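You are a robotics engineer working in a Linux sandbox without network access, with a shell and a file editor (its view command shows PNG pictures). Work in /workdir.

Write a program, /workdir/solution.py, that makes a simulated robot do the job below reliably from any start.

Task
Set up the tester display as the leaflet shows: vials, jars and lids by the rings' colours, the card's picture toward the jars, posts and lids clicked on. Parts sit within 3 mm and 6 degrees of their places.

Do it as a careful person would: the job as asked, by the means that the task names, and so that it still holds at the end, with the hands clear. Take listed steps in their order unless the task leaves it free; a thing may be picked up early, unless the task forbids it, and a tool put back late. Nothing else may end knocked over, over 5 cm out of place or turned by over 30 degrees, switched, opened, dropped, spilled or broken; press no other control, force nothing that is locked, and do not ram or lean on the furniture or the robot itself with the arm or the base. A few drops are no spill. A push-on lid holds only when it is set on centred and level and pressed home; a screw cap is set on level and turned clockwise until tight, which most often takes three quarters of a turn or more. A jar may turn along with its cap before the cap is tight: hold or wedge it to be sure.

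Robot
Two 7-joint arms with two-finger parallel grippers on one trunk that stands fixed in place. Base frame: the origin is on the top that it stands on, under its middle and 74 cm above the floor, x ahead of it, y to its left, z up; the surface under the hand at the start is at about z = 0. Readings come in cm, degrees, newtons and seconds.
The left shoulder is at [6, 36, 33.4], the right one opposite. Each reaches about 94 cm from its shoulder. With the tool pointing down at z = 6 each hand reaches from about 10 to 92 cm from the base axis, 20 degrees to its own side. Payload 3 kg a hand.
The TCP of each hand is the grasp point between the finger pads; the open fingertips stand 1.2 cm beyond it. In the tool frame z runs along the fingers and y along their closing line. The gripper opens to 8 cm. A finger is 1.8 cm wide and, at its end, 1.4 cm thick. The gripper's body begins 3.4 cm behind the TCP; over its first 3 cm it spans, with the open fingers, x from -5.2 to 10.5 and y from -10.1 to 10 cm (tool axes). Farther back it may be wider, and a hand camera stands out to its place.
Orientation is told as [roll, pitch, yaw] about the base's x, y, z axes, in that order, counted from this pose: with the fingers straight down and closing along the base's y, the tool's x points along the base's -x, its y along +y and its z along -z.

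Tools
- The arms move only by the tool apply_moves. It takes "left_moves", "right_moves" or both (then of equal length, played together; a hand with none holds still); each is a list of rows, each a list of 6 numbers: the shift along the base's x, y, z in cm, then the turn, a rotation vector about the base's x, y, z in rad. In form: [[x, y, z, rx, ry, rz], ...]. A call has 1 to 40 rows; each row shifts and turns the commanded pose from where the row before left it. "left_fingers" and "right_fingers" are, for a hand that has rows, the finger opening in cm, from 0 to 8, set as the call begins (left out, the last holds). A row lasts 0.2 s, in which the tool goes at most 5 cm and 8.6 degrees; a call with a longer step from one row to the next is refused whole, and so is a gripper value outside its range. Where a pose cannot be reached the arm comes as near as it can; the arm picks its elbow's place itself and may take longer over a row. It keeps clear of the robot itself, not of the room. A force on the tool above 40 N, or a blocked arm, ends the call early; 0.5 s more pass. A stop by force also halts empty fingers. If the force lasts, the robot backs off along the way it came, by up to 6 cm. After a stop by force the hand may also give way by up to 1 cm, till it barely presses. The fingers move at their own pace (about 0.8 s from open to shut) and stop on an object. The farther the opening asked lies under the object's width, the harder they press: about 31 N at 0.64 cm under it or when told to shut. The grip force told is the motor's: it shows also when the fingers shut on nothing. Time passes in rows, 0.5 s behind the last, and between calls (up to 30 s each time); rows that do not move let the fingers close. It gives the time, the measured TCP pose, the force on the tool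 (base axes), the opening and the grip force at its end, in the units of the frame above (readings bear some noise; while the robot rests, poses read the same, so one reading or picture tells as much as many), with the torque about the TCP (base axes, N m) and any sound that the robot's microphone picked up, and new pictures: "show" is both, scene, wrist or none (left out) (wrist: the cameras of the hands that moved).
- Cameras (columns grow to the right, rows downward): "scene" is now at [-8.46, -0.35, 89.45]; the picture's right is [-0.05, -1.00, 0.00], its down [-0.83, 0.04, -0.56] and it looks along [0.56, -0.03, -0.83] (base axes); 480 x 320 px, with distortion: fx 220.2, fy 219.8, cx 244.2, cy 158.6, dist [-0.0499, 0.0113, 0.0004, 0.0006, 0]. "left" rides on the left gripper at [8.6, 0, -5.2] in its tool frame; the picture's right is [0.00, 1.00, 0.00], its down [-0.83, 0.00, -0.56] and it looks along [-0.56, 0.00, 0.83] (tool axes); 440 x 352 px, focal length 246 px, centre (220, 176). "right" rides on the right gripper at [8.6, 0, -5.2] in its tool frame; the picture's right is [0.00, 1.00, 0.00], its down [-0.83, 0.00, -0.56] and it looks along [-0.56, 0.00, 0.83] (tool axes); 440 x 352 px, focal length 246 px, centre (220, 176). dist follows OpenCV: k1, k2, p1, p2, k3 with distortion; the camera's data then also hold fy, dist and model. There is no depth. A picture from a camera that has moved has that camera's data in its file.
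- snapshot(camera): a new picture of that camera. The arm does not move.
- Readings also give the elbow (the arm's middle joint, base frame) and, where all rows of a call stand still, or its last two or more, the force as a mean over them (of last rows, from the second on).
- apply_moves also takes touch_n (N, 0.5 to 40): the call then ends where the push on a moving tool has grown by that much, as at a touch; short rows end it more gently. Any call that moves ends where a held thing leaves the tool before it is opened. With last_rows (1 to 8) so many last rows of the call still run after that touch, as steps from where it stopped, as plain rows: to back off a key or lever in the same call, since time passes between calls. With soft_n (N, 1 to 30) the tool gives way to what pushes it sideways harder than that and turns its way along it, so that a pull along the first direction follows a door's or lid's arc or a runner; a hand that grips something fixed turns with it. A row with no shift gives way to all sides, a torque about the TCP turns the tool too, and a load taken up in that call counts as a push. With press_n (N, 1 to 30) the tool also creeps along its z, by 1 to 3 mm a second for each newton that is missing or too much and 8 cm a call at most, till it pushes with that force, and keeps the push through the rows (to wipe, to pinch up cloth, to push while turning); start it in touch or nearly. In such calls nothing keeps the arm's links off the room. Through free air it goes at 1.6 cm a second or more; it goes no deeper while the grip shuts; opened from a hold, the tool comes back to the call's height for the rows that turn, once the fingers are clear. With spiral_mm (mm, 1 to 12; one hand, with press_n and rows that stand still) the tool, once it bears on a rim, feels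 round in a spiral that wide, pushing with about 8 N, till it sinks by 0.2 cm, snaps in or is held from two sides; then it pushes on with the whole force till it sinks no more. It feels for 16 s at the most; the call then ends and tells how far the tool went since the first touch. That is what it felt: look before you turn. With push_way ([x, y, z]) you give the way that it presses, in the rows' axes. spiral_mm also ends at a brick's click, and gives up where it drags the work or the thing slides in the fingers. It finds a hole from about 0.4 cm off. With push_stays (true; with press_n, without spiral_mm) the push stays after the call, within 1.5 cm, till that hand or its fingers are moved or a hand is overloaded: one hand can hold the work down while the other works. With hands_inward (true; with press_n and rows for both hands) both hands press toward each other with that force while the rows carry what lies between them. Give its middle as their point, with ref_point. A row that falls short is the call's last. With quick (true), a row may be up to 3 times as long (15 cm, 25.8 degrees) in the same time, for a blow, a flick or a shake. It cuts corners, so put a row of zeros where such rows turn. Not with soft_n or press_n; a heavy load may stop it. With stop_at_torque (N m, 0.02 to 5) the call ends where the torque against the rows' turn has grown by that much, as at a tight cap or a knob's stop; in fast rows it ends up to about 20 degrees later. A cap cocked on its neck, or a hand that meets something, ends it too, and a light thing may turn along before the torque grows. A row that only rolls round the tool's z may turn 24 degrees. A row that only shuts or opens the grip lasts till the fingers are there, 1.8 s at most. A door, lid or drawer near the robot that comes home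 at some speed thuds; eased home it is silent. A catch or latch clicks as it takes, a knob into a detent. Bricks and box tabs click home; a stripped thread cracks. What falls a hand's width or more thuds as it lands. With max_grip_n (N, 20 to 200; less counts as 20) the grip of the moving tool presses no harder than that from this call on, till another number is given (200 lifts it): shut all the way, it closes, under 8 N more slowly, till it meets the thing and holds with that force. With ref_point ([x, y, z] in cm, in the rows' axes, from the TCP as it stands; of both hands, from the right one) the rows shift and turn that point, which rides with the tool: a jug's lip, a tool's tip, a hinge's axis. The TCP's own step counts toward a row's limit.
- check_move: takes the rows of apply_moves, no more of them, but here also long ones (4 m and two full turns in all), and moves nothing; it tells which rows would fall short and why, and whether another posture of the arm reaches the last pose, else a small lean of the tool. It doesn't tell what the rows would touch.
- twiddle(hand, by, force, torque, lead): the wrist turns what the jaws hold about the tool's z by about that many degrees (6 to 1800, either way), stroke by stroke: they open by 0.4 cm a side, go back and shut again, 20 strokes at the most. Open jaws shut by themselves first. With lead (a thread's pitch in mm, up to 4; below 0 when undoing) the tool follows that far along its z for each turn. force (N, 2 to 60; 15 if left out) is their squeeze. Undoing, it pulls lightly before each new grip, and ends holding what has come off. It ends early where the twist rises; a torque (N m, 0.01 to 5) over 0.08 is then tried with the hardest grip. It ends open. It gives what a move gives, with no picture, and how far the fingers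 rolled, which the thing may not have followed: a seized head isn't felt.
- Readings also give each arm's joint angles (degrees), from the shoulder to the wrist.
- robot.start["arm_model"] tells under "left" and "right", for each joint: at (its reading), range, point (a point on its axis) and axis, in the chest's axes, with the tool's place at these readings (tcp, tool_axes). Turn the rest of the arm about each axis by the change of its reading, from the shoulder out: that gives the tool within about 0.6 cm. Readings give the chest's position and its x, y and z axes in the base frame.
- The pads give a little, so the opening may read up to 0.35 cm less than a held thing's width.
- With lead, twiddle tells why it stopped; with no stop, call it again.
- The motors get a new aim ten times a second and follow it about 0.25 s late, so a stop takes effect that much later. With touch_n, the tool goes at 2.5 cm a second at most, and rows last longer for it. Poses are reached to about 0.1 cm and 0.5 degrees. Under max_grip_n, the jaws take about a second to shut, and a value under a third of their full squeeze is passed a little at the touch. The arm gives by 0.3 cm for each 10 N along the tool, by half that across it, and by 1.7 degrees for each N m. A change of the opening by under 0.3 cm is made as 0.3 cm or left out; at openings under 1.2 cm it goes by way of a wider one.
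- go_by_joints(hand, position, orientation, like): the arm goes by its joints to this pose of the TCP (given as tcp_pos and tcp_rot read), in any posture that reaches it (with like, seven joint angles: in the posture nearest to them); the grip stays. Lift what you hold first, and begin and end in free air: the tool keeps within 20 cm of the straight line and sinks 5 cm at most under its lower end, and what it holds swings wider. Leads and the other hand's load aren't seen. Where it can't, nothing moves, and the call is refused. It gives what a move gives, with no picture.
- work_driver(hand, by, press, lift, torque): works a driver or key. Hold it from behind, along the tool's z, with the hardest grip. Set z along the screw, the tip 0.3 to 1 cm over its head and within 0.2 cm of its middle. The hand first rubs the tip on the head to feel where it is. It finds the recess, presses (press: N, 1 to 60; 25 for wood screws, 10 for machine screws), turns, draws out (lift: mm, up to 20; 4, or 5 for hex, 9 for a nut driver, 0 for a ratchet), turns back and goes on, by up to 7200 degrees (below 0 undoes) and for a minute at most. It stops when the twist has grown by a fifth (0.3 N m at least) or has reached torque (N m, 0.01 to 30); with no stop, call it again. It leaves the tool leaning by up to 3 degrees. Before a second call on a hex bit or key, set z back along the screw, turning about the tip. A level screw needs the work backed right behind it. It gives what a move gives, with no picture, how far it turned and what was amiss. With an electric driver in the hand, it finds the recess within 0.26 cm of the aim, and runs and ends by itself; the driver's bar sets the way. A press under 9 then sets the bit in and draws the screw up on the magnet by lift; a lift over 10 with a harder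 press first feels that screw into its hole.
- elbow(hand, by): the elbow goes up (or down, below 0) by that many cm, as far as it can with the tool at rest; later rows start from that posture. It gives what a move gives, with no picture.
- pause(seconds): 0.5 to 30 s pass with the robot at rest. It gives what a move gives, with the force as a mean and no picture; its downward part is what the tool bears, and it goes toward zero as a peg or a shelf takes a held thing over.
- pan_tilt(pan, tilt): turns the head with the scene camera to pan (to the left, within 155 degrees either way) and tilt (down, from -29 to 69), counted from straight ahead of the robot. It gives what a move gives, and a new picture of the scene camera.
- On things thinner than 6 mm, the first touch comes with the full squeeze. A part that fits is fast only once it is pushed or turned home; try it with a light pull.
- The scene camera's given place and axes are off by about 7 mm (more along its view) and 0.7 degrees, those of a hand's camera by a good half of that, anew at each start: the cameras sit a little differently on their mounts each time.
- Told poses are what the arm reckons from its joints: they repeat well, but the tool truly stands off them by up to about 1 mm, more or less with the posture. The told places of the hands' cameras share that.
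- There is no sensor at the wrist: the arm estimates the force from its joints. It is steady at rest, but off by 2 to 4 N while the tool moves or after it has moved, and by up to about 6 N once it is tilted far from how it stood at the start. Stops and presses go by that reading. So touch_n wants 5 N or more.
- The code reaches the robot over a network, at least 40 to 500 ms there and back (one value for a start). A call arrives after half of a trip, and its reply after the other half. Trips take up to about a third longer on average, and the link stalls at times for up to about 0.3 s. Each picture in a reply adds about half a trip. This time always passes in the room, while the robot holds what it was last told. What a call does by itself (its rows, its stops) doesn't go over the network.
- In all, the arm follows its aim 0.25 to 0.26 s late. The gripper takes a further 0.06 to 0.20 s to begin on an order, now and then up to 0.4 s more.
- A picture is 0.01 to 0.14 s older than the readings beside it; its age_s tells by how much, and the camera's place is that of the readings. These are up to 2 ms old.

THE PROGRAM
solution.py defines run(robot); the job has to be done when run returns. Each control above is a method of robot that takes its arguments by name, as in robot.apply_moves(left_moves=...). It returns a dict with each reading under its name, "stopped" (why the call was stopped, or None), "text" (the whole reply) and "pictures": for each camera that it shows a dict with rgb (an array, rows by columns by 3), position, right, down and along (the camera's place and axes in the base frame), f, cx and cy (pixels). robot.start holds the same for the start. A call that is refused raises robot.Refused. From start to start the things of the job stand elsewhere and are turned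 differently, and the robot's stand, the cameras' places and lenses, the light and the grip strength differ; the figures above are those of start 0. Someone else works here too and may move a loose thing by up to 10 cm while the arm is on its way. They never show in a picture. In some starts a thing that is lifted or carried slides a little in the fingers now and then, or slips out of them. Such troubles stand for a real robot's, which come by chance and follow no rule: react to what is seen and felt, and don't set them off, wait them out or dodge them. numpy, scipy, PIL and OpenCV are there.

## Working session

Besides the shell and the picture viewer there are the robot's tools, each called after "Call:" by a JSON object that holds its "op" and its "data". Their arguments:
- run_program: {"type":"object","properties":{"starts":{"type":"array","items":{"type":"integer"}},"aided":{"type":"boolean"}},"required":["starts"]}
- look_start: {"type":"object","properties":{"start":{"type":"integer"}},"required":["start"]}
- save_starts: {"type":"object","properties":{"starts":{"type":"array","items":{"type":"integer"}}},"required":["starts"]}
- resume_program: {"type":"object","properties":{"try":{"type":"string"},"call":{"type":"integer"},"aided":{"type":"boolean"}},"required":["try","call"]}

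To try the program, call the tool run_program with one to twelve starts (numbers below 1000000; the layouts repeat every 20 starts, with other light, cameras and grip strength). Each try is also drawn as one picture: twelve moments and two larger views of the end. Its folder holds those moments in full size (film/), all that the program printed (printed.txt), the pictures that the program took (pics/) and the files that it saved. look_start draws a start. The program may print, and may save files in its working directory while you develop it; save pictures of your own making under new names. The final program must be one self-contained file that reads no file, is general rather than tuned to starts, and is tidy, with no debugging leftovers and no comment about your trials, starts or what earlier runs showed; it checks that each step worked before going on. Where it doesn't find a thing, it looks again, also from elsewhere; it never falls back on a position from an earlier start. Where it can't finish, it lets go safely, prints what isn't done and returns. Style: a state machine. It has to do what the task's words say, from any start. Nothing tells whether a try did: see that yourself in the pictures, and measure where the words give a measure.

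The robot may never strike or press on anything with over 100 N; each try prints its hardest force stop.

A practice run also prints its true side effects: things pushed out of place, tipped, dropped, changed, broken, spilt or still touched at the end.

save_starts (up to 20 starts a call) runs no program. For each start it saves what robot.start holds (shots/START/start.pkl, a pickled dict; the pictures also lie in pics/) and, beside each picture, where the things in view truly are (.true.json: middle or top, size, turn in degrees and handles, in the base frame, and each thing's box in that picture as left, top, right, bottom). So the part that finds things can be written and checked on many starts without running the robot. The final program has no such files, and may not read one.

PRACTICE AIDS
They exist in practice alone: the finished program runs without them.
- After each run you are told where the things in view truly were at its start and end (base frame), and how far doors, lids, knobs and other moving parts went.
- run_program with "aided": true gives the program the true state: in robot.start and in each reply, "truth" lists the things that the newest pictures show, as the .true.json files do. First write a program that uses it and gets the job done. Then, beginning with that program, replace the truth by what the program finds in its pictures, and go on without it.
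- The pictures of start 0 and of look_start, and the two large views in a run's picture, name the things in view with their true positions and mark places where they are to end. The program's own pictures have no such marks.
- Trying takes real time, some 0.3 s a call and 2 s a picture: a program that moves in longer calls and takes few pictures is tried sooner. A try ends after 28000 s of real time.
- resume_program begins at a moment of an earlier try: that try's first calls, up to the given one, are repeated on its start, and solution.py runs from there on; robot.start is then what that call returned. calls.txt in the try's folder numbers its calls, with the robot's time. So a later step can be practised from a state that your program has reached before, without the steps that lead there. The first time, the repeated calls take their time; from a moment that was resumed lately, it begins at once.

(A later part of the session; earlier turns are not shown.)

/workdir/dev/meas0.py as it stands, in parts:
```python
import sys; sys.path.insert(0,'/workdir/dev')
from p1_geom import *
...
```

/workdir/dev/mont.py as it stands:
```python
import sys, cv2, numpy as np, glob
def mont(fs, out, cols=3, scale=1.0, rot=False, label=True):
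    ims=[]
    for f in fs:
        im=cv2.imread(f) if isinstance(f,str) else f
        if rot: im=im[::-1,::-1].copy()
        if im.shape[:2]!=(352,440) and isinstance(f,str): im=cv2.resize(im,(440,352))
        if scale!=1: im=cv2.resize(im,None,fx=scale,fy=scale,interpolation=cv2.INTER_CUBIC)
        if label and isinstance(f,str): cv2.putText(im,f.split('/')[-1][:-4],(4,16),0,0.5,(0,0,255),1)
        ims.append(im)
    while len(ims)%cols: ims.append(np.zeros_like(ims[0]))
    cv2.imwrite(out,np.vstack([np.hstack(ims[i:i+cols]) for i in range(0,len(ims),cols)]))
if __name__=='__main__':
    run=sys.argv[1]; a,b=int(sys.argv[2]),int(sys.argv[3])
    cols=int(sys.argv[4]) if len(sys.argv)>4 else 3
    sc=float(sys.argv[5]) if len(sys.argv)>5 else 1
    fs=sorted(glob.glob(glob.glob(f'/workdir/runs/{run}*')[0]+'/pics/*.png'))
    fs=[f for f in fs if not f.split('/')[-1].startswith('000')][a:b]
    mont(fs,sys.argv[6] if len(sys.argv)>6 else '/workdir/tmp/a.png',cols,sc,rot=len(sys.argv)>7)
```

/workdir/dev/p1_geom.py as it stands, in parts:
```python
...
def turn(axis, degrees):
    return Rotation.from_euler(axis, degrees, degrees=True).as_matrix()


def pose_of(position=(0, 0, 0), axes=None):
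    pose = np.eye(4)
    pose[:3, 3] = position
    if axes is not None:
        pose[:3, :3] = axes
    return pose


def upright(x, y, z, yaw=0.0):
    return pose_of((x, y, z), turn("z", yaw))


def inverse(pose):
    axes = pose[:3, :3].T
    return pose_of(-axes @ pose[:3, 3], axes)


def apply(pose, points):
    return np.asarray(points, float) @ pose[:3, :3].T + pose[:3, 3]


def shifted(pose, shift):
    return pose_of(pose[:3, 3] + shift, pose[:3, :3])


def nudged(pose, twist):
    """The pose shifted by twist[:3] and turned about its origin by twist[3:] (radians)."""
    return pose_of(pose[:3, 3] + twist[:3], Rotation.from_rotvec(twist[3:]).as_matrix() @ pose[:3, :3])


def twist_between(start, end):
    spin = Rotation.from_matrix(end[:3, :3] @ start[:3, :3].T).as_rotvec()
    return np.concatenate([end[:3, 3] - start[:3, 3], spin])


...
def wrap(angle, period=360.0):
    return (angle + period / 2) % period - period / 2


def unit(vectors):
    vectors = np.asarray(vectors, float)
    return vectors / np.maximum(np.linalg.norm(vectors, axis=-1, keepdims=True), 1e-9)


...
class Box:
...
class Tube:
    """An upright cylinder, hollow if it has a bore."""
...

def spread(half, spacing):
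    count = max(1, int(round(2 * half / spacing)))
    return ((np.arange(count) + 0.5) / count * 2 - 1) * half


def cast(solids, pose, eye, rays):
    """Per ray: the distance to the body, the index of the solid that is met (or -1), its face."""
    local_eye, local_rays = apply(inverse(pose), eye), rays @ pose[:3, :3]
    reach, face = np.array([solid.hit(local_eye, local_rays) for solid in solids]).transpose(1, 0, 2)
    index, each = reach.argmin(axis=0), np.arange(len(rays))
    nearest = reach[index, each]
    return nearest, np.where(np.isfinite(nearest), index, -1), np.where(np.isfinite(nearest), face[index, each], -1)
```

```bash
cd /workdir/dev; python3 - <<'EOF'
s=open('p1_geom.py').read()
s=s.replace('''def spread(half, spacing):''','''class Slanted:
    """A solid that is set at a pose of its own within its body."""

    def __init__(self, solid, pose):
        self.solid, self.pose, self.back, self.paint = solid, pose, inverse(pose), solid.paint

    def hit(self, eye, rays):
        return self.solid.hit(apply(self.back, eye), rays @ self.pose[:3, :3])

    def distance(self, points):
        return self.solid.distance(apply(self.back, points))

    def edges(self, eye, spacing):
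        points, tangents = self.solid.edges(apply(self.back, eye), spacing)
        return apply(self.pose, points), tangents @ self.pose[:3, :3].T


def spread(half, spacing):''')
i=s.index('def cast(')
s=s[:i]+'''class Shape:
    """A rigid body made of solids. `symmetry` is the turn about z that maps it onto itself (0: any)."""

    def __init__(self, solids, symmetry=360):
        self.solids, self.symmetry = solids, symmetry
        self.skin = self.edges(np.array([50.0, 0, 0]), 0.5)[0]
        self.middle = (self.skin.min(axis=0) + self.skin.max(axis=0)) / 2
        self.radius = np.linalg.norm(self.skin - self.middle, axis=1).max()
        self.templates = {}

    def edges(self, eye, spacing):
        points, tangents = zip(*(solid.edges(eye, spacing) for solid in self.solids))
        return np.vstack(points), np.vstack(tangents)

    def cast(self, eye, rays):
        """Per ray: how far the body is, which solid is met (-1: none), and whether on its top."""
        reach, face = np.array([solid.hit(eye, rays) for solid in self.solids]).transpose(1, 0, 2)
        index, each = reach.argmin(axis=0), np.arange(len(rays))
        return reach[index, each], np.where(np.isfinite(reach[index, each]), index, -1), face[index, each] == 2

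    def distance(self, points):
        return min(solid.distance(points).min() for solid in self.solids)


def gap_between(shape, pose, other, other_pose, enough=4.0):
    """The clearance between two bodies, exact only where it is less than `enough`."""
    gap = enough
    for first, second, relative in ((shape, other, inverse(other_pose) @ pose),
                                    (other, shape, inverse(pose) @ other_pose)):
        if np.linalg.norm(apply(relative, first.middle) - second.middle) > first.radius + second.radius + enough:
            break
        points = apply(relative, first.skin)
        points = points[np.all(np.abs(points - second.middle) < second.half + enough, axis=1)]
        if len(points):
            gap = min(gap, second.distance(points))
    return gap
'''
s=s.replace('''        self.radius = np.linalg.norm(self.skin - self.middle, axis=1).max()
''','''        self.half = self.skin.max(axis=0) - self.middle
        self.radius = np.linalg.norm(self.half)
''')
open('p1_geom.py','w').write(s)
EOF
cat > p2_parts.py <<'EOF'


# ------------------------------------------------------------------------ the kit and the hand

COLOURS = ("pink", "teal", "orange", "purple")
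BOARD_TOP = 0.6                     # the parts stand on the table or on boards this thick
PLINTH_TOP, RISER_TOP, SLOT_FLOOR, JAR_SHOULDER = 1.4, 2.8, 6.2, 2.4
COLUMNS = (-8.7, -2.9, 2.9, 8.7)    # rings and collars, along the plinth
RING_ROW, RISER_ROW, POST_ROW, POST_SPAN = -5.5, 1.4, 7.1, 7.0


def both_ways(half):
    return -half, half


def plinth_shape(ring_colours):
    solids = [Box("white", both_ways(12.18), both_ways(8.78), (0, PLINTH_TOP))]
    for x, colour in zip(COLUMNS, ring_colours):
        solids.append(Tube(colour, 2.25, (PLINTH_TOP, 2.17), bore=2.02, at=(x, RING_ROW)))
    for side in (-1, 1):
        solids.append(Tube("steel", 0.37, (PLINTH_TOP, 2.55), at=(side * 5.8, RISER_ROW)))
        for offset in (-0.6, 0.6):
            solids.append(Tube("steel", 0.22, (PLINTH_TOP, 2.33), at=(side * POST_SPAN + offset, POST_ROW)))
    return Shape(solids)


def post_shape():
    prongs = [Box("grey", both_ways(1.3), y, (SLOT_FLOOR, 8.0)) for y in ((-0.9, -0.33), (0.33, 0.9))]
    return Shape([Box("grey", both_ways(1.3), both_ways(0.9), (0, SLOT_FLOOR)), *prongs], 180)


def riser_shape():
    collars = [Tube("white", 1.47, (RISER_TOP, 4.0), bore=1.2, at=(x, 0)) for x in COLUMNS]
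    return Shape([Box("wood", both_ways(10.8), both_ways(2.2), (0, RISER_TOP)), *collars], 180)


def card_shape():
    """The picture is on the side of -y."""
    return Shape([Box("white", both_ways(10.0), both_ways(0.18), (0, 8.4)),
                  Box("teal", both_ways(9.98), (-0.19, -0.17), (0.02, 8.38))])


def vial_shape(colour):
    return Shape([Tube(colour, 1.1, (0, 1.72)), Tube("white", 1.11, (1.72, 3.57)),
                  Tube(colour, 1.1, (3.57, 4.25)), Tube(colour, 0.72, (4.25, 6.28))], 0)


def jar_shape(colour):
    return Shape([Tube(colour, 1.87, (0, JAR_SHOULDER)), Tube(colour, 1.55, (JAR_SHOULDER, 3.1)),
                  Tube("white", 1.37, (3.1, 3.13))], 0)


def lid_shape(colour):
    return Shape([Tube(colour, 1.88, (0, 1.28)), Tube("white", 0.9, (1.28, 1.3))], 0)


def leaflet_shape():
    """The leaflet on its stand, facing -y."""
    sheet = Slanted(Box("white", both_ways(21.0), (0, 0.3), (0, 31.0)), pose_of(axes=turn("x", -20)))
    return Shape([sheet, Box("white", both_ways(19.0), (0, 20.0), (0, 0.3))])


def fingers_shape(opening):
    solids = []
    for side in (-1, 1):
        for half, inner, outer, z in ((0.9, 0.0, 1.4, (-0.8, 1.2)), (0.95, 0.3, 2.0, (-1.7, -0.8)),
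                                      (1.05, 0.9, 2.7, (-3.7, -1.7))):
            y = sorted((side * (opening / 2 + inner), side * (opening / 2 + outer)))
            solids.append(Box("grey", both_ways(half), y, z))
    return Shape(solids)


HAND_BODY = Shape([
    Box("white", both_ways(2.1), both_ways(10.3), (-7.0, -3.6)),
    Box("white", both_ways(3.1), both_ways(10.3), (-10.5, -7.0)),
    Box("grey", (-5.25, -2.0), both_ways(1.7), (-8.0, -4.2)),
    Box("grey", (7.5, 11.2), both_ways(1.6), (-8.0, -4.2)),
    Box("grey", (2.0, 7.5), both_ways(0.7), (-10.0, -6.4)),
    Tube("white", 9.0, (-15.0, -10.5)),
    Tube("white", 5.5, (-30.0, -15.0))])
CAMERA_IN_TOOL = pose_of((8.6, 0, -5.2), np.array([[0, 1, 0], [-0.828, 0, -0.5608], [-0.5608, 0, 0.828]]).T)
EOF
cat > p3_vision.py <<'EOF'


# ----------------------------------------------------------------------------------- vision

CHANNELS = (*COLOURS, "coloured", "wood", "neutral", "light")


def look_of(paint, on_top):
    """What a painted face is expected to show in a view's channels."""
    top, side = {"white": (1.0, 0.3), "grey": (0.3, -0.5), "steel": (0.3, 0.3),
                 "wood": (0.5, -0.1), None: (0.0, 0.0)}.get(paint, (0.2, -0.2))
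    shares = {None: {"wood": 0.4, "neutral": 0.6}}.get(paint, {paint if paint in CHANNELS else "neutral": 1.0})
    return [shares.get(channel, 0.0) for channel in CHANNELS[:-1]] + [top if on_top else side]


def ramp(value, start, end):
    return np.clip((value - start) / (end - start), 0, 1)


def white_balance(rgb):
    """Channel gains that turn the prevailing colour of a picture, that of the table, into grey."""
    pixels = rgb[rgb.shape[0] // 12:rgb.shape[0] * 2 // 3].reshape(-1, 3).astype(float)
    pixels = pixels[(pixels.max(axis=1) < 235) & (pixels.min(axis=1) > 25)]
    tints = np.log(pixels) - np.log(pixels).mean(axis=1, keepdims=True)
    tint = np.median(tints, axis=0)
    for reach in (0.2, 0.12, 0.08):
        off = np.linalg.norm(tints - tint, axis=1)
        tint = np.median(tints[off <= max(reach, np.percentile(off, 10))], axis=0)
    return np.exp(tint.max() - tint)


class View:
    """A picture, the camera's pose, and for each pixel how much it looks like each paint."""

    def __init__(self, picture, gains, mount=None):
        rgb, self.focal = np.asarray(picture["rgb"], np.uint8), picture["f"]
        self.centre = np.array([picture["cx"], picture["cy"]]) - 0.5
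        if picture.get("dist") is not None:
            ideal = np.array([[self.focal, 0, self.centre[0]], [0, self.focal, self.centre[1]], [0, 0, 1]])
            lens = ideal.copy()
            lens[1, 1] = picture.get("fy", self.focal)
            rgb = cv2.undistort(rgb, lens, np.asarray(picture["dist"], float), None, ideal)
        axes = Rotation.from_matrix(np.array([picture[key] for key in ("right", "down", "along")]).T)
        self.told = pose_of(picture["position"], axes.as_matrix())
        self.pose = self.told if mount is None else self.told @ mount
        self.size = np.array(rgb.shape[1::-1])
        self.linear = (rgb.astype(np.float32) / 255) ** 2
        self.channels, self.yellow = self.classify(cv2.GaussianBlur(rgb.astype(np.float32) / 255, (0, 0), 0.6), gains)
        self.blockers = []

    @staticmethod
    def classify(rgb, gains):
        rgb = rgb * gains.astype(np.float32)
        rgb = np.minimum(rgb, max(1.0, float(gains.max()) * 0.9))
        hue = cv2.cvtColor(rgb, cv2.COLOR_RGB2HSV)[..., 0]
        strength = np.ptp(rgb, axis=2) / (rgb.max(axis=2) + 0.04)

        def tint(middle, width, faint):
            return ramp(np.abs(wrap(hue - middle)), 1.7 * width, width) * ramp(strength, faint, faint + 0.2)

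        warm = tint(28, 13, 0.2)
        deep = ramp((rgb[..., 0] - rgb[..., 1]) / (rgb[..., 0] + 0.04), 0.31, 0.42)
        colours = [tint(338, 16, 0.12), tint(168, 25, 0.12), warm * deep, tint(272, 22, 0.1)]
        light = np.log(rgb.mean(axis=2) + 0.05)
        channels = [*colours, np.max(colours, axis=0), warm * (1 - deep), ramp(strength, 0.42, 0.17), light]
        return np.stack(channels, axis=-1).astype(np.float32), tint(50, 5, 0.55)

    @property
    def eye(self):
        return self.pose[:3, 3]

    def project(self, points):
        local = (points - self.eye) @ self.pose[:3, :3]
        return local[..., :2] / np.maximum(local[..., 2:], 1e-3) * self.focal + self.centre

    def on_level(self, pixels, z):
        """Where the rays through these pixels meet the height z."""
        rays = np.column_stack([(pixels - self.centre) / self.focal, np.ones(len(pixels))]) @ self.pose[:3, :3].T
        return self.eye + rays * ((z - self.eye[2]) / np.minimum(rays[:, 2], -1e-3))[:, None]

    def inside(self, pixels, margin=3):
        return np.all((pixels > margin) & (pixels < self.size - 1 - margin), axis=-1)

    def channels_at(self, pixels):
        column, row = np.clip(np.rint(pixels).astype(int), 0, self.size - 1).T
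        return self.channels[row.T, column.T]

    def hidden(self, points, blockers):
        hidden = np.zeros(len(points), bool)
        rays, reach = unit(points - self.eye), np.linalg.norm(points - self.eye, axis=1)
        for shape, pose in [*self.blockers, *blockers]:
            toward = apply(pose, shape.middle) - self.eye
            near = toward @ toward - (rays @ toward) ** 2 < shape.radius ** 2
            if near.any():
                met = shape.cast(apply(inverse(pose), self.eye), rays[near] @ pose[:3, :3])[0]
                hidden[near] |= met < reach[near] - 0.25
        return hidden


@dataclass
class Outline:
    """Points on the lines that a shape shows to an eye, in the shape's frame."""
    points: np.ndarray
    across: np.ndarray      # unit vectors across the lines, square to the line of sight
    step: np.ndarray        # the change in the channels that is expected along `across`
    paints: np.ndarray      # the channel of the paint on either side, -1 beside the shape

    def only(self, keep):
        return Outline(self.points[keep], self.across[keep], self.step[keep], self.paints[keep])


def outline_of(shape, eye, spacing, blur):
    points, tangents = shape.edges(eye, spacing)
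    reach = np.linalg.norm(points - eye, axis=1)
    across = unit(np.cross(points - eye, tangents))
    looks = np.array([[look_of(paint, on_top) for on_top in (False, True)]
                      for paint in [solid.paint for solid in shape.solids] + [None]])

    def beside(offset):
        met, index, on_top = shape.cast(eye, unit(points + offset * across - eye))
        return met - reach, looks[index, on_top.astype(int)], index

    (first_off, first, _), (second_off, second, _) = beside(0.015), beside(-0.015)
    shows = (np.minimum(np.abs(first_off), np.abs(second_off)) < 0.3) & (np.maximum(first_off, second_off) > -0.1)
    points, across, reach, sharp = points[shows], across[shows], reach[shows], (first - second)[shows]
    (_, first, first_index), (_, second, second_index) = beside(blur), beside(-blur)
    step = first - second
    strength = (step ** 2).sum(axis=1)
    paints = np.column_stack([np.where(index < 0, -1, look[:, :-1].argmax(axis=1))
                              for look, index in ((first, first_index), (second, second_index))])
    return Outline(points, across, step, paints).only((strength > 0.1) & ((sharp * step).sum(axis=1) > 0.55 * strength))


def evidence(step, measured):
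    """How well measured changes across lines agree with the expected ones, 1 at best."""
    return np.clip((step * measured).sum(axis=-1) / np.linalg.norm(step, axis=-1) / 0.6, -0.5, 1)


@dataclass
class Match:
    pose: np.ndarray
    quality: float = 0.0        # the share of the outline in view that the picture bears out
    in_view: float = 0.0        # the share of the outline that is in the picture and not hidden
    information: np.ndarray = None


def find_edges(view, outline, pose, reach):
    """Looks across the outline for edges: their offsets in pixels, their weights, the normals."""
    points = apply(pose, outline.points)
    pixels = view.project(points)
    normals = unit(view.project(points + 0.01 * outline.across @ pose[:3, :3].T) - pixels)
    offsets = np.arange(-reach - 1.5, reach + 1.6, 0.5)
    line = pixels[:, None] + normals[:, None] * offsets[:, None]
    along = normals[:, None, ::-1] * [0.8, -0.8]
    profile = sum(cv2.remap(view.linear, (line + k * along).astype(np.float32), None, cv2.INTER_CUBIC,
                            borderMode=cv2.BORDER_REPLICATE) for k in (-1, 0, 1)) / 3
    slope = np.linalg.norm(profile[:, 2:] - profile[:, :-2], axis=2)
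    before, middle, after = slope[:, 1:-3], slope[:, 2:-2], slope[:, 3:-1]
    level = np.linalg.norm(profile[:, 6:] + profile[:, :-6], axis=2) / 2 + 0.02
    channels = view.channels_at(line)
    agrees = evidence(outline.step[:, None], channels[:, 6:] - channels[:, :-6])
    weight = (middle >= before) & (middle > after)
    weight = weight * ramp(middle / level, 0.03, 0.2) * ramp(agrees, 0.0, 0.4)
    best = (weight * np.exp(-(offsets[3:-3] / (reach + 0.5)) ** 2)).argmax(axis=1)
    at = np.arange(len(best)), best
    bend = np.minimum(before[at] - 2 * middle[at] + after[at], -1e-9)
    return offsets[3:-3][best] + np.clip(0.25 * (before[at] - after[at]) / bend, -0.3, 0.3), weight[at], normals


def fit(view, shape, pose, spread_of_pose, blockers=(), anchor=None, axes=None, reaches=(5, 3, 2, 1.5, 1.5)):
    """Moves a shape until its outline lies on the picture's edges.

    The pose is held near `anchor` within `spread_of_pose`: three shifts and three turns along `axes`.
    """
    anchor = pose if anchor is None else anchor
    frame = np.kron(np.eye(2), np.eye(3) if axes is None else axes)
    spreads = np.concatenate([spread_of_pose[:3], np.radians(spread_of_pose[3:])])
    stiffness = frame @ np.diag(spreads ** -2.0) @ frame.T
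    for reach in reaches:
        pixel = max(np.linalg.norm(apply(pose, shape.middle) - view.eye), 8.0) / view.focal
        whole = outline_of(shape, apply(inverse(pose), view.eye), 3 * pixel, 1.3 * pixel)
        points, across = apply(pose, whole.points), 2.5 * pixel * whole.across @ pose[:3, :3].T
        outline = whole.only(view.inside(view.project(points)) & ~view.hidden(points + across, blockers)
                             & ~view.hidden(points - across, blockers))
        if len(outline.points) < 12:
            return Match(pose)
        offsets, weights, normals = find_edges(view, outline, pose, reach)
        points = apply(pose, outline.points)
        pixels = view.project(points)
        shifts = np.column_stack([((view.project(points + 1e-4 * axis) - pixels) * normals).sum(axis=1) / 1e-4
                                  for axis in np.eye(3)])
        jacobian = np.hstack([shifts, np.cross(points - pose[:3, 3], shifts)])
        trust = weights * np.minimum(np.linalg.norm(outline.step, axis=1), 1) ** 2
        trust = trust / 0.3 ** 2 / max(1.0, np.sqrt(trust.sum() / 10))
        twist, pull = np.zeros(6), stiffness @ twist_between(pose, anchor)
        for slack in np.geomspace(reach, max(0.5, reach / 4), 5):
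            robust = trust / (1 + ((offsets - jacobian @ twist) / slack) ** 2) ** 2
            information = jacobian.T @ (jacobian * robust[:, None])
            twist = np.linalg.solve(information + stiffness, jacobian.T @ (robust * offsets) + pull)
        pose = nudged(pose, twist)
    matters = np.minimum(np.linalg.norm(outline.step, axis=1), 1) ** 2
    on_edge = np.average(np.minimum(2 * weights, 1) * ramp(np.abs(offsets - jacobian @ twist), 1.3, 0.6), weights=matters)
    sides = view.channels_at(pixels[:, None] + normals[:, None] * np.array([1.5, -1.5])[:, None])
    shown = np.take_along_axis(sides, outline.paints[..., None], axis=2)[..., 0]
    painted = min(np.mean(shown[outline.paints == paint]) + 2.0 / np.sum(outline.paints == paint)
                  for paint in np.unique(outline.paints[outline.paints >= 0]))
    return Match(pose, on_edge * ramp(painted, 0.0, 0.4), len(outline.points) / len(whole.points), information)


def template_of(shape, eye, pixel):
    """A thinned outline for searching, kept for eyes that look from about the same direction."""
    toward = eye - shape.middle
    key = (round(np.degrees(np.arctan2(toward[1], toward[0])) / 15),
           round(np.degrees(np.arccos(unit(toward)[2])) / 8), round(np.log(pixel) * 3))
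    if key not in shape.templates:
        outline = outline_of(shape, eye, max(3 * pixel, shape.radius / 25), 1.5 * pixel)
        matters = np.minimum(np.linalg.norm(outline.step, axis=1), 1) ** 2
        draw = np.random.default_rng(0).random(len(matters)) ** (1 / matters)
        shape.templates[key] = outline.only(np.argsort(-draw)[:96])
    return shape.templates[key]


def search(view, shape, rests, spots, count=4):
    """The likeliest poses of a shape whose middle is over one of `spots`, in one of the poses `rests`."""
    if not len(spots):
        return []
    distance = np.median(np.linalg.norm(spots - view.eye, axis=1))
    pixel = distance / view.focal
    tiles = np.unique(np.floor(spots[:, :2] / (0.3 * distance)), axis=0, return_inverse=True)[1].ravel()
    found = []
    for tile in range(tiles.max() + 1):
        for rest in rests:
            origins = spots[tiles == tile] * [1, 1, 0] - apply(rest, shape.middle) * [1, 1, 0]
            central = shifted(rest, origins.mean(axis=0))
            template = template_of(shape, apply(inverse(central), view.eye), pixel)
            points = apply(rest, template.points)
            middle = apply(central, template.points)
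            normals = 2 * unit(view.project(middle + 0.01 * template.across @ rest[:3, :3].T) - view.project(middle))
            total = np.zeros(len(origins))
            for first, last, keep in ((0, 10, 60), (10, 32, 8), (32, 96, 2)):
                pixels = view.project(origins[:, None] + points[first:last])
                change = view.channels_at(pixels + normals[first:last]) - view.channels_at(pixels - normals[first:last])
                total = total + np.where(view.inside(pixels), evidence(template.step[first:last], change), 0.15).sum(axis=1)
                best = np.argsort(-total)[:max(keep, len(total) // 10 if last == 10 else 0)]
                origins, total = origins[best], total[best]
            found += [(score / max(len(points), 1), shifted(rest, origin)) for score, origin in zip(total, origins)]
    poses = []
    for _, pose in sorted(found, key=lambda entry: -entry[0]):
        if all(np.linalg.norm(apply(pose, shape.middle) - apply(other, shape.middle)) > 8 * pixel
               or pose[:3, 2] @ other[:3, 2] < 0.8 or (shape.symmetry == 360 and pose[:3, 0] @ other[:3, 0] < 0)
               for other in poses):
            poses.append(pose)
            if len(poses) == count:
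                break
    return poses


def spots_around(view, middle, radius, height):
    """A grid of points at a height round `middle`, about three pixels apart, that the view shows."""
    step = 3 * np.linalg.norm(view.eye - [middle[0], middle[1], height]) / view.focal
    line = np.arange(-radius, radius + step / 2, step)
    spots = np.stack([*np.meshgrid(line + middle[0], line + middle[1]), np.full((len(line),) * 2, height)], axis=-1)
    spots = spots[np.hypot(*np.meshgrid(line, line)) <= radius + step]
    return spots[view.inside(view.project(spots))]


def near_paint(view, spots, channel, reach):
    """Those of the spots that show a paint within `reach` cm."""
    if not len(spots):
        return spots
    size = 2 * int(reach * view.focal / np.median(np.linalg.norm(spots - view.eye, axis=1))) + 1
    mask = cv2.dilate((view.channels[..., CHANNELS.index(channel)] > 0.5).astype(np.uint8), np.ones((size, size)))
    column, row = np.rint(view.project(spots)).astype(int).T
    return spots[mask[row, column] > 0]


def yaw_rests(shape, step, z, lying=False, around=0.0, within=180.0):
    """Resting poses at the origin, `step` degrees apart."""
    if lying:
        base, period = pose_of((0, 0, z + shape.half[1]), turn("z", 90) @ turn("x", 90)), 360
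    else:
        base, period = upright(0, 0, z), shape.symmetry or step
    yaws = [yaw for yaw in np.arange(0, period, step) if abs(wrap(yaw, period)) <= within]
    return [upright(0, 0, 0, around + yaw) @ base for yaw in yaws]
EOF
cat > lib.py <<'EOF'
import warnings, glob, json, pickle, time, os
import numpy as np, cv2
_src=''.join(open(f).read() for f in sorted(glob.glob('/workdir/dev/p[0-9]_*.py')))
open('/workdir/tmp/sol.py','w').write(_src)
import sys; sys.path.insert(0,'/workdir/tmp'); sys.path.insert(0,'/workdir/dev')
from sol import *
from mont import mont
np.set_printoptions(precision=2,suppress=True,linewidth=200)
def load(png):
    p=json.load(open(png[:-4]+'.json')); p['rgb']=cv2.imread(png)[:,:,::-1].copy(); return p
def draw(view,items,sc=2,crop=None,text=None):
    im=cv2.resize((np.sqrt(view.linear)*255).astype(np.uint8)[:,:,::-1],None,fx=sc,fy=sc,interpolation=cv2.INTER_CUBIC); U=[]
    for s,pose in items:
        px=np.linalg.norm(apply(pose,s.middle)-view.eye)/view.focal
        o=outline_of(s,apply(inverse(pose),view.eye),max(1.5,7/sc)*px,0.02)
        uv=(view.project(apply(pose,o.points))+.5)*sc-.5; U.append(uv)
        for u in np.clip(uv,-9999,9999): cv2.circle(im,tuple(int(round(a)) for a in u),1 if sc>1.5 else 0,(0,255,0),-1)
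    if crop:
        U=np.vstack(U); m=(U.min(0)+U.max(0))/2
        im=cv2.getRectSubPix(im,crop,(float(np.clip(m[0],0,im.shape[1]-1)),float(np.clip(m[1],0,im.shape[0]-1))))
    if text: cv2.putText(im,text,(4,16),0,0.5,(0,0,255),1)
    return im
def truth(s):
    return json.load(open(f'/workdir/shots/{s%20}/pics/000_scene.true.json'))['things']
EOF
cat > t_feat.py <<'EOF'
from lib import *
ims=[]
for s,c in [(9,'right'),(1,'left'),(5,'left'),(5,'right'),(18,'right'),(17,'right'),(12,'left'),(8,'left'),(7,'scene'),(16,'scene')]:
    p=load(f'/workdir/shots/{s}/pics/000_{c}.png'); g=white_balance(p['rgb']); v=View(p,g); print(s,c,g)
    pal=np.array([[255,0,160],[0,255,200],[255,90,0],[90,0,255],[0,0,0],[120,110,40],[60,60,60],[0,0,0]])
    f=np.clip(v.channels@pal+v.yellow[...,None]*[255,255,0],0,255).astype(np.uint8)
    ims+=[a[:240,:440,::-1] if c!='scene' else cv2.resize(a[110:230,140:360,::-1],(440,240)) for a in (p['rgb'],f)]
mont(ims,'/workdir/tmp/a.png',4)
EOF
python3 t_feat.py
```

```text
9 right [1.   1.4  1.72]
1 left [1.15 1.07 1.  ]
5 left [1.   1.   1.05]
5 right [1.   1.01 1.09]
18 right [1.   1.04 1.09]
17 right [1.   1.02 1.01]
12 left [1.03 1.06 1.  ]
8 left [1.   1.01 1.01]
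7 scene [1.   1.01 1.01]
16 scene [1.   1.15 1.26]
```

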